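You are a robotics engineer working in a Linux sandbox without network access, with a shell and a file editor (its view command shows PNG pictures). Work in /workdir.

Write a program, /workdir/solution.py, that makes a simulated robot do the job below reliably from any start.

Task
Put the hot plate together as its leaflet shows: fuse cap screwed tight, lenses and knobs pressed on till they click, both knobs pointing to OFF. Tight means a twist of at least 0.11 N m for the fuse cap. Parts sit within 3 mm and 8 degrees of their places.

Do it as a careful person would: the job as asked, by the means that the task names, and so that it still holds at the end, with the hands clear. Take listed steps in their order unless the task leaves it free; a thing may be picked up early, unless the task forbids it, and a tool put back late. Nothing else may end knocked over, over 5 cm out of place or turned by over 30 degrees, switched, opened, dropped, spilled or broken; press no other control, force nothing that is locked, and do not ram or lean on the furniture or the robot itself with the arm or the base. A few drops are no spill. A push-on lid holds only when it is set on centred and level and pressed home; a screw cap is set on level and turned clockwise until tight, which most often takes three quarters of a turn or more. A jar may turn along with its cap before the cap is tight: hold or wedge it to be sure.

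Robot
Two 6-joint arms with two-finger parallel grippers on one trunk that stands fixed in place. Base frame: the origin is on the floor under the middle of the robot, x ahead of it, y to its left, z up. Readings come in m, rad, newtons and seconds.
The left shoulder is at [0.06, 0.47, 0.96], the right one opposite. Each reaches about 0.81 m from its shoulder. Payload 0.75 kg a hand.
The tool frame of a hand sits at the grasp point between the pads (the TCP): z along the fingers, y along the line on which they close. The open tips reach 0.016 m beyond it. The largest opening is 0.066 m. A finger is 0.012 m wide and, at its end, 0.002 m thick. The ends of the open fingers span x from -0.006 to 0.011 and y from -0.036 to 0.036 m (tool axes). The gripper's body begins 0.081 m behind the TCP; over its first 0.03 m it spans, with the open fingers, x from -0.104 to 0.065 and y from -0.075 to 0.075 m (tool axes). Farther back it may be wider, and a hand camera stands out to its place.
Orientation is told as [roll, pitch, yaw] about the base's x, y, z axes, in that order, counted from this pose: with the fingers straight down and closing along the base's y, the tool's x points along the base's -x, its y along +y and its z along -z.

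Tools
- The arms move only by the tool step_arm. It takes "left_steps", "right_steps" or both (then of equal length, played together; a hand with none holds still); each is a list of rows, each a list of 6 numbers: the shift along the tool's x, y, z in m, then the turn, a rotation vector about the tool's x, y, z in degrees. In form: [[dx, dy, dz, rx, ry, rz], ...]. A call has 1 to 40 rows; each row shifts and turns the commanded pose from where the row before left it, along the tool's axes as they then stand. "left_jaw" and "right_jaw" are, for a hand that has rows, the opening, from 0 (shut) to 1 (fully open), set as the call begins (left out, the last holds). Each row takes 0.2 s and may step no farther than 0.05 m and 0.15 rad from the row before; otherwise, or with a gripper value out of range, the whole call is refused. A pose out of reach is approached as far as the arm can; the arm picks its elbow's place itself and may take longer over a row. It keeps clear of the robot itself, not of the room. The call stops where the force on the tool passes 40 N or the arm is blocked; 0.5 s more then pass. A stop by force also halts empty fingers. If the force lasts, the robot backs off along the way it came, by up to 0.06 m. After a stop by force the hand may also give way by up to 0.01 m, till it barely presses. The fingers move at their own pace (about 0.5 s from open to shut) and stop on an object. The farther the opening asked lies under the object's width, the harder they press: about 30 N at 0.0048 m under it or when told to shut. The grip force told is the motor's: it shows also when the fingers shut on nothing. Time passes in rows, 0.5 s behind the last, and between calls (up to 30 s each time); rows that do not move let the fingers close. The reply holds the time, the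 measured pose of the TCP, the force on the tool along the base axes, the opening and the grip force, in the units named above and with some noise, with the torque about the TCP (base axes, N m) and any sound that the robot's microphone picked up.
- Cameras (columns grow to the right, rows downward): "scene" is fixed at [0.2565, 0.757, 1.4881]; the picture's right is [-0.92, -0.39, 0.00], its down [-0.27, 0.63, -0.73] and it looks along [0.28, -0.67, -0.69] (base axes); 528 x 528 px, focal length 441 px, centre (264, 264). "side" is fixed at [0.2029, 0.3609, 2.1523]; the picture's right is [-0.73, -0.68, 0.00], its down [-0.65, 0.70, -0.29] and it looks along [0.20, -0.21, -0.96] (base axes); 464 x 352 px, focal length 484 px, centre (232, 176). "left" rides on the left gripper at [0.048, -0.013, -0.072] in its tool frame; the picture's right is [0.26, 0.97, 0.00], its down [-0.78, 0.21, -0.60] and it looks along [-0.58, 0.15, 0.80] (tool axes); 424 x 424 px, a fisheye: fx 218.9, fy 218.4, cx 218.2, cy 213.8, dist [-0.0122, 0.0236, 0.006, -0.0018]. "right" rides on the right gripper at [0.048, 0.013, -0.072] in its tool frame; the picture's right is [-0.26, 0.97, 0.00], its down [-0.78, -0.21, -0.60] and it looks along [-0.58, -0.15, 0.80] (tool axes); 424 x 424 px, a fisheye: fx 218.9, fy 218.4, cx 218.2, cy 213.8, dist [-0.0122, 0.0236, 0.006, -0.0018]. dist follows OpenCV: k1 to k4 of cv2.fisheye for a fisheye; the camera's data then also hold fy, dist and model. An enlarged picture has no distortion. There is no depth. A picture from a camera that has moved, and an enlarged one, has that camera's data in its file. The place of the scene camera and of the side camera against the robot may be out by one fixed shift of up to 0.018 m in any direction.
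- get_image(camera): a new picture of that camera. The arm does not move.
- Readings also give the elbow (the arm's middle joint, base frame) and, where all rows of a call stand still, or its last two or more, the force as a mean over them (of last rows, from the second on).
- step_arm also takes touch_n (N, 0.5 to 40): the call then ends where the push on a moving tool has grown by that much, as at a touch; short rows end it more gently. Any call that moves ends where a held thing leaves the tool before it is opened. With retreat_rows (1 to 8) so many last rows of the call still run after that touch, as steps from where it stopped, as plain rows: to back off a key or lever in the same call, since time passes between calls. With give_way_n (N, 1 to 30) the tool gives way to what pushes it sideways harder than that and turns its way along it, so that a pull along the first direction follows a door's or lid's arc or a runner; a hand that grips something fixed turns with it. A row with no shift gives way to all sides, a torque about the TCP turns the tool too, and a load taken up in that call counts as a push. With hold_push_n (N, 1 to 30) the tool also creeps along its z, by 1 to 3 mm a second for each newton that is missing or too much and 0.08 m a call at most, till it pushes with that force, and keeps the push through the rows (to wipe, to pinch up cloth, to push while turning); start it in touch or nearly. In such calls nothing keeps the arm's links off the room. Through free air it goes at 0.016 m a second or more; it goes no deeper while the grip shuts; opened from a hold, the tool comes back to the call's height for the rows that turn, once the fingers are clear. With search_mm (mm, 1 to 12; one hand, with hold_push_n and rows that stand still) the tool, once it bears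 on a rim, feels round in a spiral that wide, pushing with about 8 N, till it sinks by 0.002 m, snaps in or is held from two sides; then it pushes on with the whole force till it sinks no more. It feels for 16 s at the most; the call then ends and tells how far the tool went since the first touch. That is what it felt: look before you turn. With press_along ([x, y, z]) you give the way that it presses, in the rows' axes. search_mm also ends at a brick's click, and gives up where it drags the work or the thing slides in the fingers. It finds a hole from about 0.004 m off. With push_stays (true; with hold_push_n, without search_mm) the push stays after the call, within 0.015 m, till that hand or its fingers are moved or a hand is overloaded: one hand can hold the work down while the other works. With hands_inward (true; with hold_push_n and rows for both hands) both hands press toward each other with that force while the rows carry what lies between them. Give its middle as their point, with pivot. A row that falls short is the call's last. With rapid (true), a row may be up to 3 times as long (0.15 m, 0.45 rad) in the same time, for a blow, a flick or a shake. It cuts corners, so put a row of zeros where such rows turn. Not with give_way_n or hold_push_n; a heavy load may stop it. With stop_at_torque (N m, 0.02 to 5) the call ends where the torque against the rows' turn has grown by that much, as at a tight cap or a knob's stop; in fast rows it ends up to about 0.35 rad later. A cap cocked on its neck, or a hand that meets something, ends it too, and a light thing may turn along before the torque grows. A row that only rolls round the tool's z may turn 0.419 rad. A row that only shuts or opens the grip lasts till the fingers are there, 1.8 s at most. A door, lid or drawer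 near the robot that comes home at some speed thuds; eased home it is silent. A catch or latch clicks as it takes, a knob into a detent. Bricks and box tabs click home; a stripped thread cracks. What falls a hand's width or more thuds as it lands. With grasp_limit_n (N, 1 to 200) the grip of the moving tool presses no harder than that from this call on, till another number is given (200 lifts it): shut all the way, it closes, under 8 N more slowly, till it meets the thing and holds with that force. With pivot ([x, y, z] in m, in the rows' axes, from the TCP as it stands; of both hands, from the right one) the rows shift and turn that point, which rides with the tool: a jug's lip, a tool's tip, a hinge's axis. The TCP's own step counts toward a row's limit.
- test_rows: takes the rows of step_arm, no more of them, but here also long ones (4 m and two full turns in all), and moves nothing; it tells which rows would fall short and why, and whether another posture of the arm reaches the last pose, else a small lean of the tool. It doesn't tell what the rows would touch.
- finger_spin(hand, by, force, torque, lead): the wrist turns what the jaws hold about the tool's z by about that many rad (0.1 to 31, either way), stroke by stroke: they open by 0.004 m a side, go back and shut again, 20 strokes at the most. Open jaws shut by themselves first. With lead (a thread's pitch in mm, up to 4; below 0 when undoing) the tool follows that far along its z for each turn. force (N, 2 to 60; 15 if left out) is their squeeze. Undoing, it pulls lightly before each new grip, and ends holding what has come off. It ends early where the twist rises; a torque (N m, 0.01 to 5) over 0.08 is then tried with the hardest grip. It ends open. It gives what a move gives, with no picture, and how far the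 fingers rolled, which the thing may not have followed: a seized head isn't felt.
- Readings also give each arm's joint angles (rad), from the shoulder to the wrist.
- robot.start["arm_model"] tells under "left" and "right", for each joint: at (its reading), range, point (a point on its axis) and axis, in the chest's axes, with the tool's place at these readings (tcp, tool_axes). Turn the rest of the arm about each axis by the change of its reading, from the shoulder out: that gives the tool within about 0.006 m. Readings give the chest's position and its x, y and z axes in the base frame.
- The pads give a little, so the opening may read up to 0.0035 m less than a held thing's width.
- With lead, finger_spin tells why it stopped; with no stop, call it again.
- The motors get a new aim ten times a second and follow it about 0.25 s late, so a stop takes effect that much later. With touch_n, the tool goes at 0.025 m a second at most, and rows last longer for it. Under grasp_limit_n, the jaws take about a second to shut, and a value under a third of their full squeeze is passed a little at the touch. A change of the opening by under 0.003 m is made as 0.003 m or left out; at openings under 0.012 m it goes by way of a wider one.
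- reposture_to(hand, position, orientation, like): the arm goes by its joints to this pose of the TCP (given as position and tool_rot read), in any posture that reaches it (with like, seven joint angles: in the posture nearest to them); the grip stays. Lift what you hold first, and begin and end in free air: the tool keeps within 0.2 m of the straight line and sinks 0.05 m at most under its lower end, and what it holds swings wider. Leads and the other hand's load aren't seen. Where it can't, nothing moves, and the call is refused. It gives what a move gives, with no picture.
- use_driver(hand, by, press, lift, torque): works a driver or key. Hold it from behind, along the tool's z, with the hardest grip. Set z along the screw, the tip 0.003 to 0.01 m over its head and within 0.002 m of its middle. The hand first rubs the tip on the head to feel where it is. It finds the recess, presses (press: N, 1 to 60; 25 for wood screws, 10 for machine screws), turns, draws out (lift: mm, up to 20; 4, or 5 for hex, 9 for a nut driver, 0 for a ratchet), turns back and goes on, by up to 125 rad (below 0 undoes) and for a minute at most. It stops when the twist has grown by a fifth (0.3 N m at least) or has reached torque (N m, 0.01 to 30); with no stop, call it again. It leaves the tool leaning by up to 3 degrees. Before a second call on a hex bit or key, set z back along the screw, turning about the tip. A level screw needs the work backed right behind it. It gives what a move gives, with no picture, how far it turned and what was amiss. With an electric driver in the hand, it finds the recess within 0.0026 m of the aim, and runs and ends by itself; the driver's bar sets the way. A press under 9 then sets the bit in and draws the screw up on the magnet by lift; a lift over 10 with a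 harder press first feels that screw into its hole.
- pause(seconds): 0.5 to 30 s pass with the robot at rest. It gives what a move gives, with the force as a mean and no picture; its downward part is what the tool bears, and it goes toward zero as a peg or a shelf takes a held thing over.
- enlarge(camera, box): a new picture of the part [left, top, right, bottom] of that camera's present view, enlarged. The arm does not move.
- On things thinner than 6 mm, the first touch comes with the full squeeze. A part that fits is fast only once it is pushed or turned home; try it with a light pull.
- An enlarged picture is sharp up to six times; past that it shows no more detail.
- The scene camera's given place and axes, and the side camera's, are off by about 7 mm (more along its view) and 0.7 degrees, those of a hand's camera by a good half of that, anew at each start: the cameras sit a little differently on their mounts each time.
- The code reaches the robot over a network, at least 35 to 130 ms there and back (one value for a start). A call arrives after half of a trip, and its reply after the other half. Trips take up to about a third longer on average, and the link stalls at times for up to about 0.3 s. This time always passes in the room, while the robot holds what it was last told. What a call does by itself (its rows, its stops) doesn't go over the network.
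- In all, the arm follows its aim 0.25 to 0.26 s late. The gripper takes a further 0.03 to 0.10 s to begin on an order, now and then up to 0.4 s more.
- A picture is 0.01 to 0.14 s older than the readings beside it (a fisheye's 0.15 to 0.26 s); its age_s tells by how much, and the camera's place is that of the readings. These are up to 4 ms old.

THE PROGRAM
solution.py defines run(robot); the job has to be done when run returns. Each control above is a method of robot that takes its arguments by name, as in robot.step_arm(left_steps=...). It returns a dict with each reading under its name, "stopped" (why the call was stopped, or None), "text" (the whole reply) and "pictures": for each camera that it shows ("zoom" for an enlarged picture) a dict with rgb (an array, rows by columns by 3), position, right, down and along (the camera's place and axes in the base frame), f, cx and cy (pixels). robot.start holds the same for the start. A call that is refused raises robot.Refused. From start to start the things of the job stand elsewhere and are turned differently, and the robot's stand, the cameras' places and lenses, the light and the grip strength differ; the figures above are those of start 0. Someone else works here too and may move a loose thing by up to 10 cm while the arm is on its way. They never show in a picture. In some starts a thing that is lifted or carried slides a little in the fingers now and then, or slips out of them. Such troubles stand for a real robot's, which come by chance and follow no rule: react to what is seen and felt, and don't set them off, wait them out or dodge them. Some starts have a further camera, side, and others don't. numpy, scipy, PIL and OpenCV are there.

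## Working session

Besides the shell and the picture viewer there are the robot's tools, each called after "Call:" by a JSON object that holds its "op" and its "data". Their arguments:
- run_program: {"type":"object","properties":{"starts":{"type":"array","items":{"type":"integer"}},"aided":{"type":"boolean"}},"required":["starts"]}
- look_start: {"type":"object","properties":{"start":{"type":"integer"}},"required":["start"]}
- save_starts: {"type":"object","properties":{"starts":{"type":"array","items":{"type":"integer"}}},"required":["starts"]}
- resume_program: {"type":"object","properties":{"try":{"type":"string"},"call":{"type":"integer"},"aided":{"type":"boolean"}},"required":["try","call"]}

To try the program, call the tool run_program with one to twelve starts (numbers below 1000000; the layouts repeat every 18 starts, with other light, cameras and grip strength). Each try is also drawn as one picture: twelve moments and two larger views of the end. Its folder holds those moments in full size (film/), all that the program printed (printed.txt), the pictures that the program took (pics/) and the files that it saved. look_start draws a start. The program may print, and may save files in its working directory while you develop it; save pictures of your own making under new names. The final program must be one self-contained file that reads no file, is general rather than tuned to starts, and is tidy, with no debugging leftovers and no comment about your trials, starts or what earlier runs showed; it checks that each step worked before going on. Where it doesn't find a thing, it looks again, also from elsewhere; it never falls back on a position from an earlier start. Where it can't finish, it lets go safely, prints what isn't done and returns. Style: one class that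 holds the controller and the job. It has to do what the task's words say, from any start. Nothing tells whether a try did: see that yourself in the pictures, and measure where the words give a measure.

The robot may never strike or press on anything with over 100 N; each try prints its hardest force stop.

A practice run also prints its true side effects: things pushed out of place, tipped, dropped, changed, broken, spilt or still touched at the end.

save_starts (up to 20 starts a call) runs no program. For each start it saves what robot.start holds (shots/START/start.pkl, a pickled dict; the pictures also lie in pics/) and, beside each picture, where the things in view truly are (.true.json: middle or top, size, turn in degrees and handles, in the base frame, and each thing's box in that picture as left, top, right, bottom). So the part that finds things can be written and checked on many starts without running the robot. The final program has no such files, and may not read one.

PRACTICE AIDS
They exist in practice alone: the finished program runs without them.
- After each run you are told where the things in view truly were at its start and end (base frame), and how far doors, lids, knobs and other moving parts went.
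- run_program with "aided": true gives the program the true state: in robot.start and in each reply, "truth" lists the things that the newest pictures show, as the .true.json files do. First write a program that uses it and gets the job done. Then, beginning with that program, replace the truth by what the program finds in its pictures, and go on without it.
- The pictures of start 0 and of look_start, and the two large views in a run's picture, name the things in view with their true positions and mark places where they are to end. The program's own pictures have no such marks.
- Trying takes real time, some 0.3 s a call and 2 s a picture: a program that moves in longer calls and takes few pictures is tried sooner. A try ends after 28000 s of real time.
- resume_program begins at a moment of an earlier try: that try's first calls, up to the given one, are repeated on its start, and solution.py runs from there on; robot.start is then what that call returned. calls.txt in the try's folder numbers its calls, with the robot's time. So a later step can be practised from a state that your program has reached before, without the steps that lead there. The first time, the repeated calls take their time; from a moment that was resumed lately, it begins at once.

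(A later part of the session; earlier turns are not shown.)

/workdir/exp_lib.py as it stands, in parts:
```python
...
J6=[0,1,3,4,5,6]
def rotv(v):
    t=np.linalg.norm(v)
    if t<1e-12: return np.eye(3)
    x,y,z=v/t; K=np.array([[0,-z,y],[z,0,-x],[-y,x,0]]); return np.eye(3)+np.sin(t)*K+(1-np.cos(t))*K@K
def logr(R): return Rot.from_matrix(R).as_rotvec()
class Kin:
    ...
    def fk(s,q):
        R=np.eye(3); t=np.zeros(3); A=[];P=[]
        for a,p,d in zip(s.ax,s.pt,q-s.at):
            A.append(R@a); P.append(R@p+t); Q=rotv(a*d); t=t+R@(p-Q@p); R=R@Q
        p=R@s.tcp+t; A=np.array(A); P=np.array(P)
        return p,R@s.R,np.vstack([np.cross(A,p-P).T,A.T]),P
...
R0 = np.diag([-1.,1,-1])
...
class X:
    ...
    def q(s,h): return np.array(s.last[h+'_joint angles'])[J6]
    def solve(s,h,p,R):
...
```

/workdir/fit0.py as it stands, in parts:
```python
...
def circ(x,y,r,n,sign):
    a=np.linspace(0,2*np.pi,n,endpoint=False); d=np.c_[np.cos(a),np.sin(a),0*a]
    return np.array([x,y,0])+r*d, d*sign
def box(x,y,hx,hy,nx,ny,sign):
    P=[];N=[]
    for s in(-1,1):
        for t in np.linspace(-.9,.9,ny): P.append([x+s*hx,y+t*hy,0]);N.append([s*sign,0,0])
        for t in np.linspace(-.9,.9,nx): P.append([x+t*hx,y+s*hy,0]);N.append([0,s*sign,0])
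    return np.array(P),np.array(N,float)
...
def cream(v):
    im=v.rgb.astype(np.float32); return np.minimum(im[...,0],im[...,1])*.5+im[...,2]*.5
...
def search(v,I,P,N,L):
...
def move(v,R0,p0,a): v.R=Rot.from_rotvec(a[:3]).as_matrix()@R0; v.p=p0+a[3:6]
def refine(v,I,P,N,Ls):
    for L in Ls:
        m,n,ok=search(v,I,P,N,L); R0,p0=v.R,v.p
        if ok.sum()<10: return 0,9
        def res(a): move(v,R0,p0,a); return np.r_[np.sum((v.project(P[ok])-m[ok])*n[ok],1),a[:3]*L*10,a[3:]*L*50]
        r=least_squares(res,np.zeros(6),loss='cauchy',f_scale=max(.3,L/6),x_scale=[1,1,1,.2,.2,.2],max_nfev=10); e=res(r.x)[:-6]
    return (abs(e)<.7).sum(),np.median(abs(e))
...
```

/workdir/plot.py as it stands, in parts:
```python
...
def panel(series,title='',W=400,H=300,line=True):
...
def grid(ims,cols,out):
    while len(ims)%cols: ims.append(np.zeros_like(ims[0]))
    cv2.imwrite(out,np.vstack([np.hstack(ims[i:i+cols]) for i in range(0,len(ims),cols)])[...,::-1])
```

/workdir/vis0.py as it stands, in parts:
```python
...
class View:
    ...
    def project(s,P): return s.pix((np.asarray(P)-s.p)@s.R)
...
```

View /workdir/tmp/top.png

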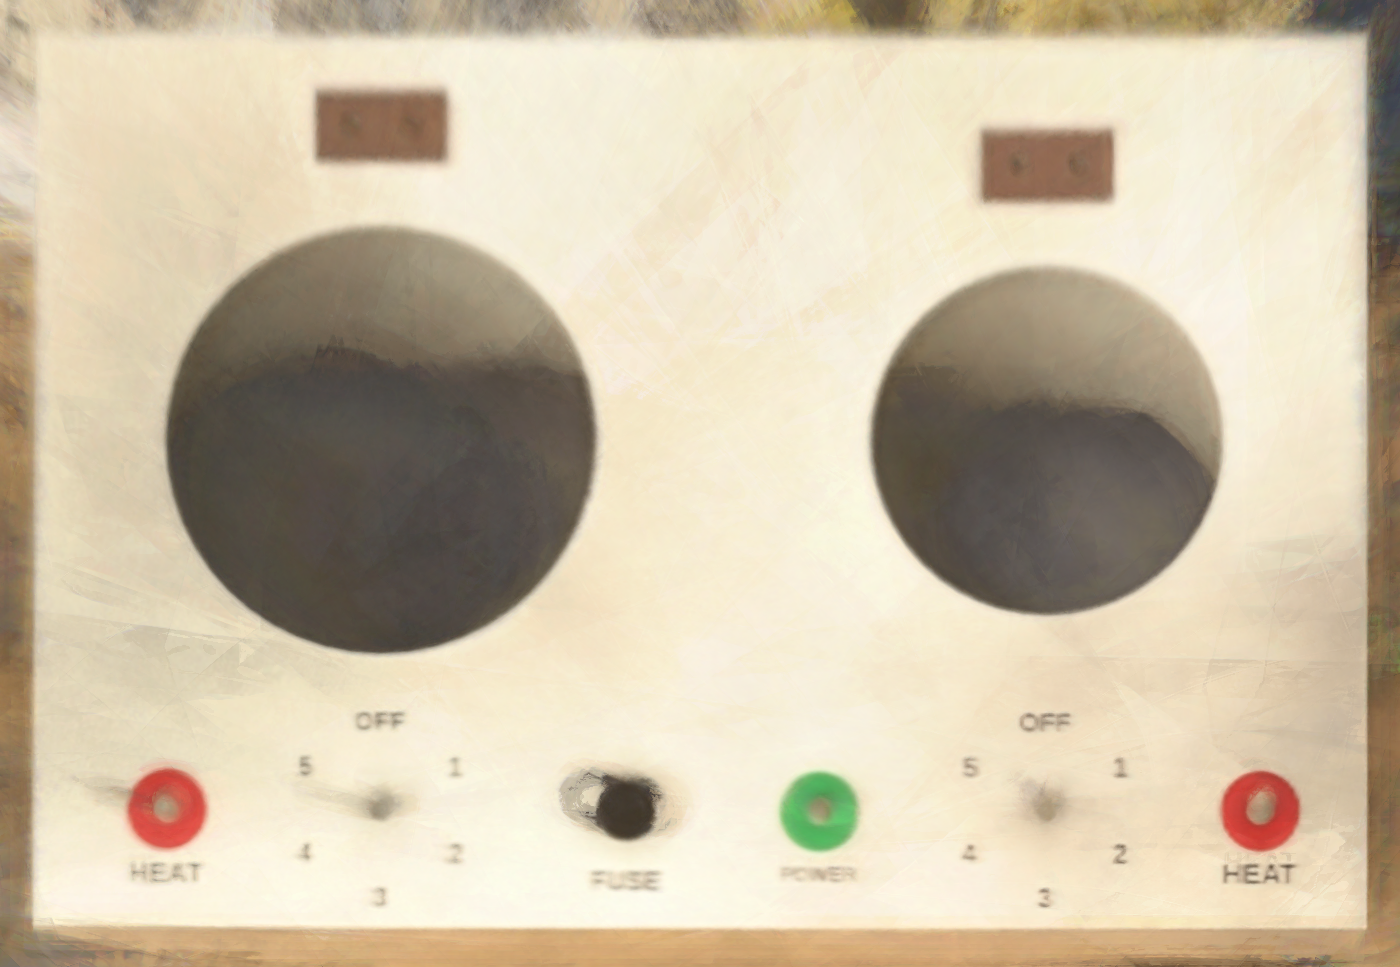

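```bash
cd /workdir; cat > ba1.py <<'EOF'
from fit0 import *
d=pickle.load(open('runs/005_start6/log.pkl','rb')); g0,L=pickle.load(open('tmp/ba.pkl','rb'))
g=dict(xb=.1335,xf=-.1335,yl=.2,yr=-.2,wx=.0135,Ly=.096,Lr=.0644,Sy=-.104,Sr=.0528,row=-.0975,d1y=.16,d2y=-.036,d3y=-.168,dr=.012,s1x=.107,s2x=.095,sw=.02,sh=.011,s1y=.096,s2y=-.104,
   kf=0,kcx=0,kcy=0,kk1=0,bias=0,zf=0,zcx=0,zcy=0,zbias=0)
def model(g):
    L=[box((g['xb']+g['xf'])/2,(g['yl']+g['yr'])/2,(g['xb']-g['xf'])/2,(g['yl']-g['yr'])/2,30,44,-1),circ(g['wx'],g['Ly'],g['Lr'],60,1),circ(g['wx'],g['Sy'],g['Sr'],50,1)]
    L+=[circ(g['row'],g[f'd{i}y'],g['dr'],24,1) for i in (1,2,3)]
    L+=[box(g[f's{i}x'],g[f's{i}y'],g['sh'],g['sw'],4,7,1) for i in(1,2)]
    return np.vstack([l[0] for l in L]),np.vstack([l[1] for l in L]),np.concatenate([[i]*len(l[0]) for i,l in enumerate(L)])
V=[]
for i,n,R,p in L:
    e=d['log'][i]; v=View(e['pic']); v.R0,v.p0=v.R,v.p-[.612,.055,.812]; v.R,v.p=R,p; v.e=e; v.i=i; v.n=n; v.I=cv2.GaussianBlur(cream(v),(0,0),.6); v.f0,v.c0,v.k0=v.f,v.c,v.k; V.append(v)
U=[v for v in V if v.n>90 and v.e['tag'] in('rand','z')]
import sys
fixed=['xf','yl','yr']+(['kf','kcx','kcy','kk1','zf','zcx','zcy'] if len(sys.argv)<2 else [])
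keys=[k for k in g if k not in fixed]
def setin(v,g):
    if v.k0 is not None: v.f=v.f0*(1+g['kf']); v.c=v.c0+[g['kcx']*1e3,g['kcy']*1e3]; v.k=v.k0+[g['kk1'],0,0,0]
    else: v.f=v.f0*(1+g['zf']); v.c=v.c0+[g['zcx']*1e3,g['zcy']*1e3]
for it in range(14):
    P,N,ID=model(g); H=np.eye(len(keys))*1e-3; b=np.zeros(len(keys)); back=[]; E=[];EI=[]
    Ms=[dict(g,**{k:g[k]+1e-6}) for k in keys]; Ps=[model(m)[0] for m in Ms]
    for v in U:
        setin(v,g); m,n,ok=search(v,v.I,P,N,3 if it<6 else 2); R0,p0=v.R,v.p
        bk='bias' if v.k0 is not None else 'zbias'
        f=lambda P,g:np.sum((v.project(P[ok])-m[ok])*n[ok],1)+g[bk]*1e3
        r=f(P,g); A=[];B=[]
        for mm,Pp in zip(Ms,Ps): setin(v,mm); A.append((f(Pp,mm)-r)/1e-6)
        setin(v,g)
        for j in range(6): move(v,R0,p0,np.eye(6)[j]*1e-6); B.append((f(P,g)-r)/1e-6)
        v.R,v.p=R0,p0; A=np.array(A).T;B=np.array(B).T; w=1/(1+(r/.25)**2)
        Hb=np.linalg.inv(B.T@(B*w[:,None])); C=B.T@(A*w[:,None]); c=B.T@(r*w)
        H+=A.T@(A*w[:,None])-C.T@Hb@C; b+=A.T@(r*w)-C.T@Hb@c; back.append((Hb,C,c)); E.append(r); EI.append(np.where(ok)[0])
    dx=-np.linalg.solve(H,b)
    for k,t in zip(keys,dx): g[k]+=t
    for v,(Hb,C,c) in zip(U,back): move(v,v.R,v.p,-Hb@(c+C@dx))
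E=np.concatenate(E);EI=np.concatenate(EI)
print(np.median(abs(E)),{k:round(float(v)*1e3,2) for k,v in g.items()})
for i in range(8): print(i,round(np.median(abs(E[ID[EI]==i])),3),end='; ')
for v in V: setin(v,g); v.n,v.r=refine(v,v.I,P,N,(3,2,2,2))
pickle.dump((g,[(v.i,v.n,v.R,v.p) for v in V]),open('tmp/ba1.pkl','wb'))
EOF
export OMP_NUM_THREADS=1; time python3 ba1.py;echo; python3 ba1.py free
```

```text
0.1453266032010617 {'xb': 136.36, 'xf': -133.5, 'yl': 200.0, 'yr': -200.0, 'wx': 13.41, 'Ly': 95.9, 'Lr': 64.95, 'Sy': -104.21, 'Sr': 52.93, 'row': -98.54, 'd1y': 160.08, 'd2y': -36.18, 'd3y': -168.26, 'dr': 12.0, 's1x': 108.84, 's2x': 96.8, 'sw': 20.25, 'sh': 11.47, 's1y': 95.73, 's2y': -104.14, 'kf': 0.0, 'kcx': 0.0, 'kcy': 0.0, 'kk1': 0.0, 'bias': -0.2, 'zf': 0.0, 'zcx': 0.0, 'zcy': 0.0, 'zbias': -0.14}
0 0.152; 1 0.128; 2 0.124; 3 0.16; 4 0.165; 5 0.163; 6 0.164; 7 0.165; 
0.14461140892966176 {'xb': 136.4, 'xf': -133.5, 'yl': 200.0, 'yr': -200.0, 'wx': 13.45, 'Ly': 95.91, 'Lr': 64.96, 'Sy': -104.21, 'Sr': 52.95, 'row': -98.53, 'd1y': 160.08, 'd2y': -36.2, 'd3y': -168.26, 'dr': 12.0, 's1x': 108.87, 's2x': 96.85, 'sw': 20.26, 'sh': 11.47, 's1y': 95.82, 's2y': -104.13, 'kf': 1.19, 'kcx': -0.79, 'kcy': 0.21, 'kk1': -1.56, 'bias': -0.2, 'zf': -2.68, 'zcx': 0.27, 'zcy': -1.07, 'zbias': -0.14}
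0 0.147; 1 0.131; 2 0.124; 3 0.158; 4 0.166; 5 0.161; 6 0.168; 7 0.161; 
real	0m3.371s
user	0m3.240s
sys	0m0.112s
```

```bash
cd /workdir; cat > err0.py <<'EOF'
from vis0 import *; from kin0 import *; from plot import *
from scipy.optimize import least_squares
d=pickle.load(open('runs/005_start6/log.pkl','rb')); st=d['start']; g,L=pickle.load(open('tmp/ba1.pkl','rb'))
K={h:Kin(st['arm_model'][h],np.array([0,0,.96])) for h in('left','right')}
D=[]
for i,n,R,p in L:
    e=d['log'][i]
    if e['box'] is not None or n<80: continue
    h=e['cam']; v=View(e['pic']); q=np.array(e['last'][h+'_joint angles'])[J6]; a,B,J,P=K[h].fk(q)
    Jc=J.copy(); Jc[:3]+=np.cross(J[3:].T,v.p-a).T
    # gravity torque shape: masses at elbow, wrist, gripper
    pts=[(P[2],.8,2),(P[4],.7,4),(a-.11*B[:,2],.9,6)]
    tau=np.array([sum(m*np.cross(J[3:,j],x-P[j])[2]*-9.8 for x,m,k in pts if j<k) for j in range(6)])
    D.append(dict(h=h,tag=e['tag'],q=q,Jc=Jc,tau=tau,R=R,p=p+[.612-.0015,.055,.812],R0=v.R,p0=v.p,B=B,a=a,cmd=e['cmd'][h]))
def fit(h,sag=True,extra=False):
    S=[s for s in D if s['h']==h and s['tag']=='rand']
    def pred(x,s):
        dq=x[:6]+(x[6:12]*s['tau'] if sag else 0)
        a0,B0,_,_=K[h].fk(s['q']); a,B,_,_=K[h].fk(s['q']+dq)
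        R=B@rotv(x[12:15])@B0.T@s['R0']; p=a+B@(B0.T@(s['p0']-a0)+x[15:18])
        if extra: W=rotv(x[18:21]); R=W@R; p=W@(p-K[h].pt[1])+K[h].pt[1]+x[21:24]
        return R,p
    def err(x,s):
        R,p=pred(x,s); return np.r_[(s['p']-p)*1e3,np.degrees(logr(s['R']@R.T))]
    def res(x): return np.r_[np.concatenate([err(x,s)*[1,1,1,4,4,4] for s in S]),x[:6]/.05,x[6:12]/.03,x[12:15]/.05,x[15:18]/.005,x[18:21]/.02,x[21:]/.01]
    r=least_squares(res,np.zeros(24),loss='soft_l1'); E=np.array([err(r.x,s) for s in S])
    print(h,sag,extra,'rms',E.std(0)); print('  off',np.degrees(r.x[:6]),'sag deg/Nm',np.degrees(r.x[6:12]),'\n  cam',np.degrees(r.x[12:15]),r.x[15:18]*1e3,'base',np.degrees(r.x[18:21]),r.x[21:]*1e3)
    return r.x,err,E
for h in('right','left'):
    fit(h,False); fit(h,True,True); x,err,E=fit(h); print(np.round(E,1)[:8])
ims=[]
for j in range(6):
    S=[s for s in D if s['tag']==f'j{j}']
    dq=np.array([np.linalg.solve(s['Jc'],err(x,s)*[1e-3,1e-3,1e-3,.01745,.01745,.01745]) for s in S]); q=np.array([s['q'][j] for s in S])
    E=np.array([err(x,s) for s in S])
    ims.append(panel([((q-q.mean())*1e3,E[:,k]*(1 if k<3 else 5)) for k in range(6)],f'j{j} err xyz mm, rot*5'))
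grid(ims,3,'tmp/a.png')
EOF
python3 err0.py
```

```text
right False False rms [1.6087 0.8856 1.3571 0.1532 0.1675 0.152 ]
  off [-0.1539 -0.5775  0.8246  1.2745 -1.8373 -0.6848] sag deg/Nm [-0. -0. -0. -0.  0.  0.] 
  cam [ 0.3097  0.2263 -0.3747] [ 1.9693  0.1733 -0.3827] base [0. 0. 0.] [0. 0. 0.]
right True True rms [1.4638 0.6595 1.2491 0.1311 0.1276 0.1295]
  off [-0.4004 -1.0069  0.7976  1.2671 -1.4139 -0.687 ] sag deg/Nm [ 0.      0.0471 -0.2333 -0.7587  0.0579 -0.0006] 
  cam [ 0.1864  0.6443 -0.6283] [-0.1465 -0.036  -3.3803] base [-0.1717  0.1867 -0.0635] [-4.9905  0.0769 -6.5524]
right True False rms [1.5971 0.8883 1.3067 0.1596 0.1669 0.1449]
  off [-0.1581 -1.1442  0.9701  1.2862 -1.8448 -0.6684] sag deg/Nm [ 0.      0.0442 -0.0105  0.5151  0.318  -0.0009] 
  cam [ 0.3195  0.1392 -0.3982] [1.7068 0.1671 0.1888] base [0. 0. 0.] [0. 0. 0.]
[[ 3.3 -2.1 -1.8  0.3  0.2  0.5]
 [ 0.3  1.1 -0.1 -0.1 -0.  -0. ]
 [-0.7 -1.4  0.5  0.1 -0.2  0. ]
 [-1.  -0.8  0.5 -0.1 -0.1 -0.1]
 [ 0.2  0.6  0.4 -0.   0.  -0. ]
 [ 0.2 -0.8 -0.7  0.1 -0.2  0.1]
 [-0.6 -1.1  0.3  0.  -0.1 -0. ]
 [-0.6  0.2  0.4 -0.  -0.1 -0. ]]
left False False rms [1.3911 0.4276 0.5081 0.0569 0.1404 0.0556]
  off [-0.6829  0.2427 -0.4485  1.6089  0.5332  1.221 ] sag deg/Nm [-0.  0.  0. -0. -0. -0.] 
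  cam [ 0.2606  0.025  -1.2111] [-1.533  -0.0871 -2.5038] base [0. 0. 0.] [0. 0. 0.]
left True True rms [1.3205 0.2523 0.312  0.0481 0.1398 0.0538]
  off [-0.4549 -0.2912 -0.3874  1.5872  0.6286  1.3898] sag deg/Nm [ 0.     -0.0045  0.099  -0.0398 -0.2348  0.0001] 
  cam [ 0.1971  0.0182 -1.1915] [-1.2277 -0.1316 -3.1153] base [-0.0272  0.0274  0.072 ] [ 2.8936  0.0586 -2.9922]
left True False rms [1.3875 0.4047 0.3684 0.059  0.143  0.0563]
  off [-0.6796  0.6666 -0.3386  1.6091  0.5764  1.2483] sag deg/Nm [-0.     -0.0347 -0.0272  0.1148 -0.2718  0.0003] 
  cam [ 0.2635 -0.0266 -1.1842] [-1.6556 -0.0709 -3.0253] base [0. 0. 0.] [0. 0. 0.]
[[ 0.5 -0.2 -0.5  0.   0.1 -0. ]
 [-0.1 -0.5  0.1  0.   0.  -0. ]
 [ 0.1  0.1 -0.2 -0.  -0.   0.1]
 [-0.7 -0.4 -0.6 -0.  -0.1 -0. ]
 [-0.1  0.5 -0.1 -0.1  0.  -0.1]
 [ 0.   0.6 -0.  -0.1 -0.  -0.1]
 [-0.2  0.4 -0.5 -0.1 -0.1 -0. ]
 [ 0.2 -0.3  0.2  0.  -0.   0. ]]
```

View /workdir/tmp/a.png

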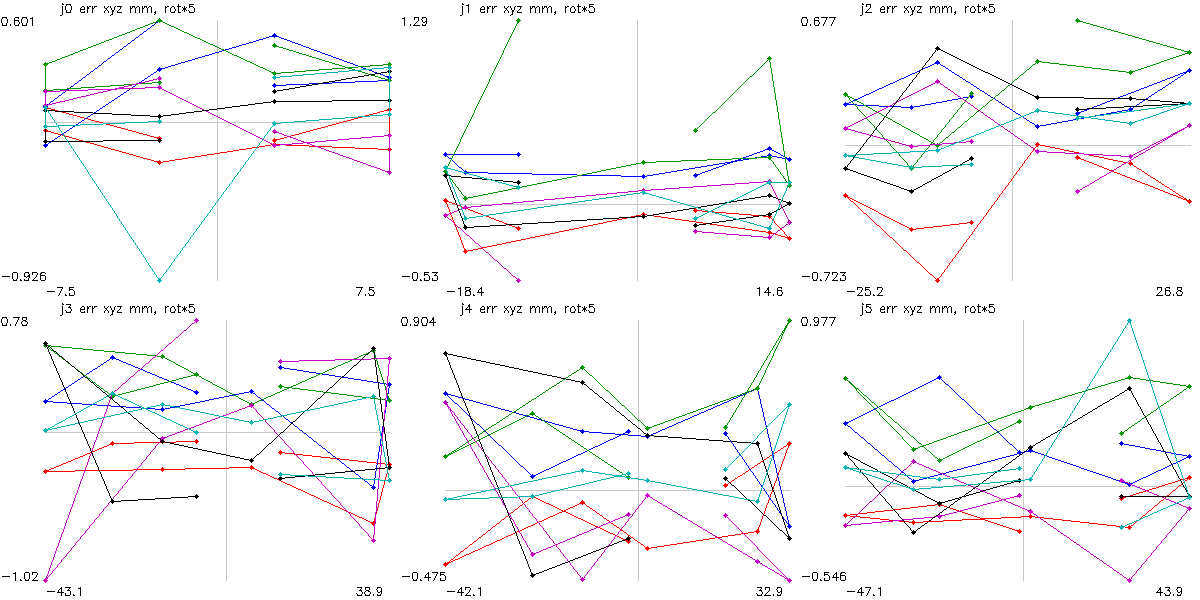

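```bash
cd /workdir
mkdir -p src; cat > src/00_head.py <<'EOF'
"""Assembles the hot plate: bowls, heating elements, fuse, fuse cap, lamp lenses, knobs.

The hand cameras measure the hot plate in every picture; a Kalman filter turns that into
the arms' true poses. Parts are found and followed by fitting their outlines. Lengths are
in metres, angles in radians, and a pose is a 4 x 4 matrix in the base frame.
"""
from types import SimpleNamespace as Record

import cv2
import numpy as np
from scipy.spatial.transform import Rotation

MM, DEG = 1e-3, np.pi / 180
X, Y, Z = np.eye(3)
HANDS = ('left', 'right')
JOINTS = [0, 1, 3, 4, 5, 6]
PLAY = np.array([3., 22., 7., 9., 8., 7.]) * 1e-3      # dead band of each joint
FULL_OPENING = 66 * MM
TIP = 16 * MM                                          # finger ends beyond the TCP

# The hot plate, from the middle of its top; x runs from the controls to the back.
PLATE_HALF = np.array([135., 200.]) * MM
PLATE_HEIGHT = 60 * MM
ROW = -100 * MM
WELLS = {'large': (12 * MM, 96 * MM, 65 * MM), 'small': (12 * MM, -104 * MM, 53 * MM)}
SOCKETS = {'large': (107.3 * MM, 96 * MM), 'small': (95.3 * MM, -104 * MM)}
LAMPS = (('red lens', 160 * MM), ('green lens', -36 * MM), ('red lens', -168 * MM))
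SHAFTS = (96 * MM, -104 * MM)
FUSE_HOLDER = 22 * MM

EOF
cat > src/10_geom.py <<'EOF'

def unit(v):
    return v / (np.linalg.norm(v, axis=-1, keepdims=True) + 1e-12)


def pose(position=(0, 0, 0), turn=(0, 0, 0)):
    """A pose from a position and a rotation vector or matrix."""
    T = np.eye(4)
    turn = np.array(turn, float)
    T[:3, :3] = turn if turn.ndim == 2 else cv2.Rodrigues(turn)[0]
    T[:3, 3] = position
    return T


def inverse(T):
    return pose(-T[:3, :3].T @ T[:3, 3], T[:3, :3].T)


def carry(T, points):
    return np.asarray(points) @ T[:3, :3].T + T[:3, 3]


def nudge(T, step):
    """T shifted by step[:3] and turned about its own origin by step[3:], in outer axes."""
    return pose(T[:3, 3] + step[:3], cv2.Rodrigues(np.array(step[3:], float))[0] @ T[:3, :3])


def gap(T, start):
    """The step that nudges start onto T."""
    return np.r_[T[:3, 3] - start[:3, 3], Rotation.from_matrix(T[:3, :3] @ start[:3, :3].T).as_rotvec()]


def raised(T, height):
    return pose(height * Z) @ T


def leaning(position, heading, tilt):
    """A tool pose whose fingers lean from straight down by tilt toward heading."""
    return pose(position, heading * Z) @ pose(turn=(np.pi - tilt) * Y)


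def wrap(angle):
    return (angle + np.pi) % (2 * np.pi) - np.pi


def ring(radius, z=0., n=24, centre=(0, 0)):
    """Points of a level circle and their outward directions."""
    a = np.arange(n) * 2 * np.pi / n
    out = np.c_[np.cos(a), np.sin(a), 0 * a]
    return radius * out + [*centre, z], out


def rectangle(centre, half, spacing, z=0.):
    """Points of a level rectangle and their outward directions."""
    points, out = [], []
    for across, along, a, b in ((X, Y, *half), (Y, X, *half[::-1])):
        for side in (-1, 1):
            for t in np.linspace(2 * MM - b, b - 2 * MM, int(2 * b / spacing)):
                points.append(np.array([*centre, z]) + side * a * across + t * along)
                out.append(side * across)
    return np.array(points), np.array(out)


def arm_forward(arm, q):
    s = arm.sense
    upper, fore = q[1] + arm.crank, q[1] + q[2]
    T = pose(arm.shoulder, s * q[0] * Z)
    T = T @ pose(arm.links[0] * (np.sin(upper) * X + np.cos(upper) * Z), fore * Y)
    T = T @ pose(arm.links[1] * Z, s * q[3] * Z) @ pose(turn=q[4] * Y)
    return T @ pose(arm.links[2] * Z, s * q[5] * Z)


def arm_inverse(arm, T):
    """Joint angles for one tool pose or many; a pose out of reach gives a straight elbow."""
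    a, b, c = arm.links
    w = T[..., :3, 3] - c * T[..., :3, 2] - arm.shoulder
    swing, level = np.arctan2(w[..., 1], w[..., 0]), np.hypot(w[..., 0], w[..., 1])
    bend = np.arccos(np.clip((level ** 2 + w[..., 2] ** 2 - a * a - b * b) / (2 * a * b), -1, 1))
    upper = np.arctan2(level, w[..., 2]) - np.arctan2(b * np.sin(bend), a + b * np.cos(bend))
    fore = Rotation.from_euler('ZY', np.stack([swing, upper + bend], -1)).as_matrix()
    R = np.swapaxes(fore, -1, -2) @ T[..., :3, :3]
    s = arm.sense
    return np.stack([s * swing, upper - arm.crank, bend + arm.crank,
                     s * np.arctan2(R[..., 1, 2], R[..., 0, 2]), np.arccos(np.clip(R[..., 2, 2], -1, 1)),
                     s * np.arctan2(R[..., 2, 1], -R[..., 2, 0])], -1)

EOF
cat > src/20_vision.py <<'EOF'

def make_view(picture):
    """A picture with its lens data and the camera's pose as read."""
    axes = Rotation.from_matrix(np.array([picture['right'], picture['down'], picture['along']]).T)
    return Record(rgb=cv2.GaussianBlur(picture['rgb'].astype(np.float32), (0, 0), .6),
                  T=pose(picture['position'], axes.as_matrix()), dist=picture.get('dist'),
                  f=np.array([picture['f'], picture.get('fy', picture['f'])]),
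                  c=np.array([picture['cx'], picture['cy']]) - .5, hidden=None)


def to_pixels(view, q):
    """Pixels of points that are given in the camera's own frame."""
    if view.dist is None:
        return q[..., :2] / np.maximum(q[..., 2:], 1e-4) * view.f + view.c
    r = np.hypot(q[..., 0], q[..., 1]) + 1e-12
    t = np.minimum(np.arctan2(r, q[..., 2]), 1.5)
    return q[..., :2] * (t * np.polyval([*view.dist[::-1], 1], t * t) / r)[..., None] * view.f + view.c


def project(view, points):
    return to_pixels(view, carry(inverse(view.T), points))


def rays(view, pixels):
    m = (np.asarray(pixels, float) - view.c) / view.f
    d = np.linalg.norm(m, axis=-1, keepdims=True) + 1e-12
    t = np.arctan(d)
    if view.dist is not None:
        t = d
        for _ in range(8):
            t = d / np.polyval([*view.dist[::-1], 1], t * t)
    return np.concatenate([m / d * np.sin(t), np.cos(t)], -1) @ view.T[:3, :3].T


def on_level(view, pixels, z):
    r = rays(view, pixels)
    return view.T[:3, 3] + r * (z - view.T[2, 3]) / np.minimum(r[..., 2:], -1e-3)


def sample(image, pixels, border=np.nan):
    p = np.clip(pixels, -1e4, 1e4).astype(np.float32)
    if p.ndim == 2:
        return sample(image, p[:, None], border)[:, 0]
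    return cv2.remap(image, p[..., 0], p[..., 1], cv2.INTER_LINEAR, borderValue=(border,) * 3)


def paleness(rgb):
    return .5 * np.minimum(rgb[..., 0], rgb[..., 1]) + .5 * rgb[..., 2]


def normals(view, points, along, toward):
    """Pixels of edge points and the edges' normals in the picture, on the side of toward."""
    at = project(view, points)
    t = unit(project(view, points + 1e-4 * along) - at)
    n = np.c_[-t[:, 1], t[:, 0]]
    side = np.sum(n * (project(view, points + 1e-4 * toward) - at), 1)
    return at, n * np.where(side < 0, -1, 1)[:, None]


def seek_edges(view, image, at, n, reach, least, signed=True):
    """Offsets along n from each pixel to a clear edge within reach, or nan.

    With signed, the image has to rise along n; else any change of colour counts.
    """
    reach = np.broadcast_to(reach, len(at))[:, None]
    s = np.arange(-np.ceil(reach.max()) - 1.5, np.ceil(reach.max()) + 1.6, .5)
    where = at[:, None] + s[:, None] * n[:, None]
    profile = sample(image, where)
    if view.hidden is not None:
        profile[sample(view.hidden, where, 1.) > 0] = np.nan
    rise = profile[:, 2:] - profile[:, :-2]
    if not signed:
        rise = np.linalg.norm(rise, axis=-1)
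    before, here, after, s = rise[:, :-2], rise[:, 1:-1], rise[:, 2:], s[2:-2]
    peak = (here >= before) & (here >= after) & (here > least) & (abs(s) <= reach)
    merit = np.where(peak, np.minimum(here, 4 * least + .1 * here) * np.exp(-.7 * (s / reach) ** 2), 0)
    pick = np.arange(len(at)), merit.argmax(1)
    a, b, c = before[pick], here[pick], after[pick]
    return np.where(merit[pick] > 0, s[pick[1]] + .25 * (a - c) / (a - 2 * b + c - 1e-6), np.nan)


def slopes(view, points, n, origin):
    """How far each edge moves along n in the picture for a nudge of its body about origin."""
    at = project(view, points)
    g = np.stack([np.sum((project(view, points + 1e-5 * e) - at) * n, 1) for e in (X, Y, Z)], 1) / 1e-5
    return np.c_[g, np.cross(points - origin, g)]


def plate_edges(covered=()):
    """Edge points of the hot plate's top, with directions toward the cream paint."""
    points, out = rectangle((0, 0), PLATE_HALF, 6 * MM)
    pieces = [(points, -out)] + [ring(12 * MM, 0, 28, (ROW, y)) for _, y in LAMPS]
    for size, (x, y, r) in WELLS.items():
        if size + ' bowl' not in covered:
            pieces.append(ring(r, 0, 56, (x, y)))
        if size + ' element' not in covered:
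            pieces.append(rectangle(SOCKETS[size], (11 * MM, 20 * MM), 5 * MM))
    return np.vstack([p for p, _ in pieces]), np.vstack([d for _, d in pieces])


def plate_guesses(view, places):
    """The poses of the hot plate that suit a picture best, at the given heights."""
    cell, half = 5 * MM, 52
    x, y = np.meshgrid(np.arange(.1, 1.1, cell), np.arange(-.65, .65, cell), indexing='ij')
    points, toward = plate_edges()
    guesses = []
    for z in places:
        pixels = project(view, np.stack([x, y, 0 * x + z], -1))
        flat = sample(np.where(view.hidden > 0, np.nan, paleness(view.rgb)).astype(np.float32), pixels)
        grad = cv2.GaussianBlur(np.nan_to_num(np.stack(np.gradient(flat), -1)), (0, 0), 1.3)
        grad /= np.linalg.norm(grad, axis=-1, keepdims=True) + 4
        for yaw in np.arange(-30, 31, 5) * DEG:
            R = pose(turn=yaw * Z)
            stamp = np.zeros((2 * half + 1, 2 * half + 1, 2), np.float32)
            i, j = np.round(carry(R, points)[:, :2] / cell).astype(int).T + half
            stamp[i, j] = carry(R, toward)[:, :2]
            _, score, _, (j, i) = cv2.minMaxLoc(cv2.matchTemplate(grad, stamp, cv2.TM_CCORR))
            guesses.append((score, [x[i + half, 0], y[0, j + half], z, yaw]))
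    return [np.array(g) for _, g in sorted(guesses, key=lambda g: -g[0])[:8]]

EOF
cat > src/30_robot.py <<'EOF'

class Job:
    """The controller of both arms and the assembly job."""

    def __init__(self, robot):
        self.robot, self.reading = robot, robot.start
        self.arms = {hand: self.make_arm(hand, 4 + 21 * k) for k, hand in enumerate(HANDS)}
        # Filter state: the plate's x, y, z, yaw; for each arm its joint offsets (6), its sag (3),
        # its camera's seat (6) and what these leave unexplained at the present pose (6).
        self.local_spread = np.r_[[.7 * MM] * 3, [.12 * DEG] * 3]
        spread = np.r_[np.array([1, 1.2, 1.2, 2.5, 2.5, 2.5, .5, .5, .5]) * DEG,
                       [2.5 * MM] * 3, [.35 * DEG] * 3, self.local_spread]
        self.state = np.zeros(46)
        self.cov = np.diag(np.r_[.02, .02, .02, 4 * DEG, spread, spread] ** 2)
        self.mounted, self.parts = [], []

    # ---------------------------------------------------------------- where things truly are

    def make_arm(self, hand, first):
        start = self.robot.start
        model = start['arm_model'][hand]
        shoulder, elbow, wrist = np.array(model['point'])[[1, 3, 5]]
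        upper = elbow - shoulder
        q = np.array(model['at'])[JOINTS]
        arm = Record(shoulder=shoulder + np.round(start['chest position'], 3),
                     sense=np.sign(model['axis'][0][2]), limits=np.array(model['range'])[JOINTS],
                     links=[np.linalg.norm(v) for v in (upper, wrist - elbow, model['tcp'] - wrist)],
                     crank=np.arctan2(upper @ np.cross(model['axis'][1], Z), upper[2]) - q[1],
                     q=q, aim=q.copy(), slack=PLAY / 2, held=None,
                     offsets=slice(first, first + 6), sag=slice(first + 6, first + 9),
                     seat=slice(first + 9, first + 15), local=slice(first + 15, first + 21))
        arm.camera = inverse(arm_forward(arm, q)) @ make_view(start['pictures'][hand]).T
        return arm

    def plate(self, state=None):
        state = self.state if state is None else state
        return pose(state[:3], state[3] * Z)

    def joint_errors(self, arm, q, state):
        lean = np.sin([q[1] + arm.crank, q[1] + q[2], q[1] + q[2] + q[4]])
        errors = state[arm.offsets].copy()
        errors[[1, 2, 4]] += state[arm.sag] * np.cumsum(lean[::-1])[::-1] / [3, 2, 1]
        return errors

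    def tool(self, hand, state=None):
        """The tool's true pose."""
        arm, state = self.arms[hand], self.state if state is None else state
        return nudge(arm_forward(arm, arm.q + self.joint_errors(arm, arm.q, state)), state[arm.local])

    def camera(self, hand, state=None):
        arm, state = self.arms[hand], self.state if state is None else state
        return self.tool(hand, state) @ nudge(arm.camera, state[arm.seat])

    def joints_for(self, hand, T):
        """The joint readings at which the tool truly is at T."""
        arm = self.arms[hand]
        q = arm_inverse(arm, nudge(T, -self.state[arm.local]))
        return q - self.joint_errors(arm, q, self.state)

    def reachable(self, hand, T, bend=.4):
        arm, q = self.arms[hand], self.joints_for(hand, T)
        return (min(q[2] - arm.crank - bend, 1.5 - abs(q[3]), q[4] - .25) > 0
                and np.all((q > arm.limits[:, 0] + .08) & (q < arm.limits[:, 1] - .08)))

    def opening(self, hand):
        return self.reading[hand + '_grip_width']

    # ---------------------------------------------------------------- moving

    def take_reading(self, reply):
        self.reading = reply
        for hand, arm in self.arms.items():
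            q = np.array(reply[hand + '_joint angles'])[JOINTS]
            travel = gap(arm_forward(arm, q), arm_forward(arm, arm.q))
            keep = np.exp(-np.linalg.norm(travel * [1, 1, 1, .15, .15, .15]) / .2)
            self.state[arm.local] *= keep
            self.cov[arm.local] *= keep
            self.cov[:, arm.local] *= keep
            self.cov[arm.local, arm.local] += np.diag(self.local_spread ** 2 * (1 - keep ** 2))
            moved = q - arm.q
            arm.slack = np.where(moved > .0015, 0, np.where(moved < -.0015, PLAY, arm.slack))
            arm.q = q

    def play(self, hand, aims, opening=None, rest=0, **options):
        """Sends the arm through joint aims. Tells whether it got through them all."""
        arm = self.arms[hand]
        poses = [arm_forward(arm, q) for q in [arm.aim, *aims]]
        rows = [gap(inverse(a) @ b, np.eye(4)) / [1, 1, 1, DEG, DEG, DEG] for a, b in zip(poses, poses[1:])]
        rows = [row.tolist() for row in rows] + [[0.] * 6] * rest
        if opening is not None:
            options[hand + '_jaw'] = float(np.clip(opening / FULL_OPENING, 0, 1))
        if len(aims):
            arm.slack = np.clip(arm.slack - (aims[-1] - arm.aim), 0, PLAY)
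            arm.aim = np.array(aims[-1])
        for first in range(0, len(rows), 40):
            reply = self.robot.step_arm(**{hand + '_steps': rows[first:first + 40]}, **options)
            self.take_reading(reply)
            if reply['stopped'] or any('out of reach' in key for key in reply):
                arm.aim = arm.q.copy()
                return False
        return True

    def wind_up(self, arm, goal, moving=True):
        """The aim that brings the joints to goal in spite of their dead bands."""
        ahead = goal - arm.q
        return arm.aim + moving * (ahead + np.where(ahead > 0, arm.slack, arm.slack - PLAY))

    def course(self, hand, T, stride=.04):
        """Joint aims from here to T: the wrist swings round the shoulder at an even height."""
        arm = self.arms[hand]
        start, end = arm.aim, self.wind_up(arm, self.joints_for(hand, T))
        A, B = arm_forward(arm, start), arm_forward(arm, end)
        t = np.linspace(0, 1, 21)
        poses = np.array([arm_forward(arm, start + k * (end - start)) for k in t])
        poses[:, 2, 3] = A[2, 3] + t * (B[2, 3] - A[2, 3])
        q = arm_inverse(arm, poses)
        q[:, 2] = np.maximum(q[:, 2], min(start[2], end[2]))
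        q[:, 3:] = start[3:] + wrap(q[:, 3:] - start[3:] - t[:, None] * (end - start)[3:]) \
            + t[:, None] * (end - start)[3:]
        steps = np.array([gap(b, a) for a, b in zip(poses, poses[1:])])
        cost = np.maximum(np.linalg.norm(steps[:, :3], axis=1) / stride,
                          np.linalg.norm(steps[:, 3:], axis=1) / .13) + 1e-6
        along = np.r_[0, np.cumsum(cost)]
        marks = np.linspace(0, along[-1], int(along[-1]) + 2)[1:]
        return np.array([np.interp(marks, along, joint) for joint in q.T]).T

    def go(self, hand, T, stride=.04, **options):
        return self.play(hand, self.course(hand, T, stride), **options)

    def settle(self, hand, T, tolerance=1 * MM, point=(0, 0, 0), tries=8):
        """Creeps up on T till a point of the tool is within tolerance of its place."""
        arm = self.arms[hand]
        for _ in range(tries):
            miss = carry(T, point) - carry(self.tool(hand), point)
            askew = np.linalg.norm(gap(T, self.tool(hand))[3:])
            if np.linalg.norm(miss * [1, 1, .5]) < tolerance and askew < 1 * DEG:
                return True
            goal = self.joints_for(hand, T)
            moving = abs(goal - arm.q) > np.array([.8, 1.5, 2, 3, 2, 5]) * 1e-3
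            if np.linalg.norm(miss) > .02 or askew > .08:
                self.go(hand, T)
            else:
                self.play(hand, [self.wind_up(arm, goal, moving)])
        return False

    def set_opening(self, hand, opening, **options):
        self.play(hand, [], opening, rest=1, **options)

    # ---------------------------------------------------------------- looking

    def finger_mask(self, hand, view):
        """The pixels that the hand's own fingers may hide."""
        mask = np.zeros(view.rgb.shape[:2], np.uint8)
        tool = self.tool(hand)
        for side in (-1, 1):
            for near, far in zip(FINGER, FINGER[1:]):
                cuts = [near + t * (far - near) for t in np.linspace(0, 1, 4)]
                for a, b in zip(cuts, cuts[1:]):
                    corners = [[x, side * (self.opening(hand) / 2 + y), z]
                               for z, low, high, thick in (a, b) for x in (low, high) for y in (0, thick)]
                    pixels = np.clip(project(view, carry(tool, corners)), -3000, 3000)
                    cv2.fillConvexPoly(mask, cv2.convexHull(np.round(pixels).astype(np.int32)), 1)
        arm = self.arms[hand]
        doubt = np.sqrt(np.diag(self.cov)[arm.seat][:3].max())
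        size = 2 * int(min(view.f[0] * (2 * doubt + .3 * MM) / .09, 40) + 1) + 1
        mask = cv2.dilate(mask, cv2.getStructuringElement(cv2.MORPH_ELLIPSE, (size, size)))
        if view.dist is not None:
            rows, columns = np.indices(mask.shape)
            mask[np.hypot(columns - view.c[0], rows - view.c[1]) > 1.1 * view.f[0]] = 1
        return mask.astype(np.float32)

    def picture(self, hand, about=None, radius=.03):
        """A picture from a hand's camera; with about, enlarged to a ball round that point."""
        if about is None:
            view = make_view(self.robot.get_image(camera=hand)['pictures'][hand])
        else:
            wide = make_view(self.robot.start['pictures'][hand])
            wide.T, size = self.camera(hand), wide.rgb.shape[0]
            half = np.clip(wide.f[0] * radius / np.linalg.norm(about - wide.T[:3, 3]), size / 12, size / 3)
            middle = np.clip(project(wide, about), half, size - half)
            box = np.round(np.r_[middle - half, middle + half]).astype(int).tolist()
            view = make_view(self.robot.enlarge(camera=hand, box=box)['pictures']['zoom'])
        view.hand, view.T = hand, self.camera(hand)
        view.hidden = self.finger_mask(hand, view)
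        return view

    def sensitivity(self, function):
        """The Jacobian of a pose that depends on the filter's state."""
        here = function(self.state)
        return np.array([gap(function(self.state + 1e-6 * e), here) for e in np.eye(len(self.state))]).T / 1e-6

    def absorb(self, jacobian, step, information):
        """Kalman update by a measured nudge of a pose."""
        spread = jacobian @ self.cov @ jacobian.T
        gain = self.cov @ jacobian.T @ np.linalg.solve(information @ spread + np.eye(6), information)
        self.state = self.state + gain @ step
        self.cov = self.cov - gain @ jacobian @ self.cov
        self.cov = (self.cov + self.cov.T) / 2

    def match_plate(self, view):
        """Fits the hot plate's edges to a picture, beginning at what the filter expects."""
        def relative(state):
            return inverse(self.plate(state)) @ self.camera(view.hand, state)

        jacobian = self.sensitivity(relative)
        prior = jacobian @ self.cov @ jacobian.T + np.diag(np.r_[[.3 * MM] * 3, [.05 * DEG] * 3] ** 2)
        expected, pale = relative(self.state), paleness(view.rgb)
        points, toward = plate_edges(self.mounted)
        local = Record(**{**vars(view), 'T': expected})
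        step, spread = np.zeros(6), prior
        for rounds_left in range(9, -1, -1):
            local.T = nudge(expected, step)
            at, n = normals(local, points, np.cross(toward, Z), toward)
            slope = -slopes(local, points, n, local.T[:3, 3])
            seen = sample(view.hidden, at, 1.) == 0
            doubt = np.sqrt(np.einsum('ij,jk,ik->i', slope, spread, slope))
            reach = np.clip(2.5 * doubt, 2, 14 * view.f[0] / 220)
            found = np.full(len(at), np.nan)
            if seen.any():
                found[seen] = seek_edges(view, pale, at[seen], n[seen], reach[seen], 4) + .18
            use = np.isfinite(found)
            J, miss, scale = slope[use], found[use], np.maximum(reach[use] / 5, .35)
            change = np.zeros(6)
            for _ in range(5):
                weight = 1 / (scale ** 2 + (miss - J @ change) ** 2) / 6
                information = J.T @ (J * weight[:, None])
                pull = J.T @ (weight * miss) - np.linalg.solve(prior, step)
                change = np.linalg.solve(information + np.linalg.inv(prior), pull)
            step = step + change
            spread = .4 * spread + np.linalg.inv(information + np.linalg.inv(prior))
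            if reach.max(initial=0, where=seen) <= 2 and abs(J @ change).max(initial=0) < .15:
                break
        agree = int(np.sum(abs(miss - J @ change) < .7))
        measured = step + np.linalg.lstsq(information, np.linalg.solve(prior, step), rcond=1e-10)[0]
        return Record(agree=agree, seen=int(seen.sum()), good=agree >= max(20, .4 * seen.sum()),
                      update=(jacobian, measured, information), step=step)

    def look(self, hand, about=None, radius=.03):
        """A picture whose pose, and with it the filter, is set right by the hot plate in it."""
        view = self.picture(hand, about, radius)
        match = self.match_plate(view)
        if match.good:
            self.absorb(*match.update)
        view.T, view.anchored = self.camera(hand), match.good
        return view

    def find_plate(self, view):
        """Searches a whole picture for the hot plate."""
        before, tried = self.state.copy(), []
        for guess in plate_guesses(view, np.arange(.72, .91, .03)):
            self.state[:4] = guess
            tried.append((self.match_plate(view), guess))
        match, guess = max(tried, key=lambda t: t[0].agree)
        if match.agree < max(80, .55 * match.seen):
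            self.state = before
            return False
        self.state[:4] = guess
        self.absorb(*match.update)
        return True
EOF
cat >> src/00_head.py <<'EOF'
# Sections of a finger along the tool's z: z, least x, greatest x, thickness.
FINGER = np.array([[16, -6, 6, 2], [-22, -9, 15, 20], [-45, -12, 22, 30], [-70, -14, 24, 30]]) * MM

EOF
cat > dev.py <<'EOF'


# ---- dev hooks
import pickle, time
np.set_printoptions(precision=3, suppress=True, linewidth=200)
LOG = []
def _wrap():
    om = Job.match_plate
    def match_plate(self, view):
        m = om(self, view); view.match = (m.agree, m.seen, np.round(m.step[:3] / MM, 1).tolist(), np.round(m.step[3:] / DEG, 2).tolist()); return m
    Job.match_plate = match_plate
    omv = globals()['make_view']
    def mv(p):
        v = omv(p); v.raw = p; return v
    globals()['make_view'] = mv
    op = Job.picture
    def picture(self, hand, *a, **k):
        v = op(self, hand, *a, **k)
        e = dict(view=v, hand=hand, opening=self.opening(hand), tag=getattr(self, 'tag', ''), clock=self.reading['clock'],
                 q={h: a.q.copy() for h, a in self.arms.items()}, state=self.state.copy(), cov=self.cov.astype(np.float32), mounted=list(self.mounted), truth=self.reading.get('truth'))
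        v.index = len(LOG); LOG.append(e)
        return v
    Job.picture = picture
    ol = Job.look
    def look(self, hand, *a, **k):
        v = ol(self, hand, *a, **k); LOG[-1].update(after=self.state.copy(), tools={h: self.tool(h) for h in HANDS}, plate=self.plate())
        if getattr(self, 'verbose', 0): print('look', v.index, hand, v.anchored, v.match)
        return v
    Job.look = look
_wrap()
def save_log(job):
    out = []
    for e in LOG:
        e = dict(e); v = e.pop('view'); e['raw'] = dict(v.raw); e['raw']['rgb'] = cv2.imencode('.png', v.raw['rgb'])[1]; e['T'] = v.T; e['match'] = getattr(v, 'match', None)
        e['hidden'] = np.packbits(v.hidden > 0); out.append(e)
    pickle.dump(dict(log=out, start=dict(job.robot.start), state=job.state, cov=job.cov), open('log.pkl', 'wb'))
EOF
cat > build.sh <<'EOF'
#!/bin/bash
cd /workdir; cat src/[0-8]*.py > lib.py
if [ -z "$1" ]; then cat lib.py src/90_run.py > solution.py; else cat lib.py dev.py $1 > solution.py; fi
python3 -m py_compile solution.py
EOF
chmod +x build.sh
cat > e1.py <<'EOF'
def run(robot):
    j = Job(robot); j.verbose = 1
    try: body(j)
    finally: save_log(j)
def body(j):
    park = {h: leaning([.33, .47 * s, 1.02], 0, 0) for h, s in zip(HANDS, (1, -1))}
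    j.go('right', park['right'])
    for h, s in zip(HANDS, (1, -1)):
        j.go(h, leaning([.40, .14 * s, 1.05], -25 * DEG * s, 15 * DEG), rest=1)
        j.tag = 'first'
        if h == 'left':
            t = time.time(); v = j.picture(h); print(j.find_plate(v), v.match, j.state[:4], time.time() - t)
        else: j.look(h)
        j.tag = 'survey'
        P = j.plate()
        for x, y, z, hd, tl in ((-.2, .1, .13, 5, 15), (-.2, .3, .16, 0, 15), (-.06, .3, .16, -20, 25), (-.1, .16, .12, -80, 20)):
            T = P @ leaning([x, y * s, z], hd * DEG * s, tl * DEG)
            print(j.reachable(h, T), j.go(h, T, rest=1), gap(T, j.tool(h)) * 1e3); j.look(h)
        T = P @ leaning([-.09, .05 * s, .045], -45 * s * DEG, 25 * DEG)
        j.go(h, T, rest=1); j.look(h); j.tag = 'tips'
        for w in (.066, .033, .016, 0):
            j.set_opening(h, w); j.look(h, carry(j.tool(h), [0, 0, .008]), max(.02, w * .65))
        j.set_opening(h, .066); j.look(h)
        rng = np.random.default_rng(0)
        for k in range(8):
            G = nudge(T, np.r_[rng.normal(0, .004, 3), rng.normal(0, .01, 3)]); out = []
            for n in range(6):
                j.settle(h, G, .0001, tries=1); out.append(np.round(gap(G, j.tool(h))[:3] * 1e3, 1).tolist())
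            print(out)
        j.go(h, raised(T, .1)); j.go(h, park[h])
    print(j.state[:4])
    for a in j.arms.values(): print(j.state[a.offsets] / DEG, j.state[a.sag] / DEG, j.state[a.seat] * 1e3, np.sqrt(np.diag(j.cov))[a.seat] * 1e3)
EOF
./build.sh e1.py
```

```text
(no output)
```

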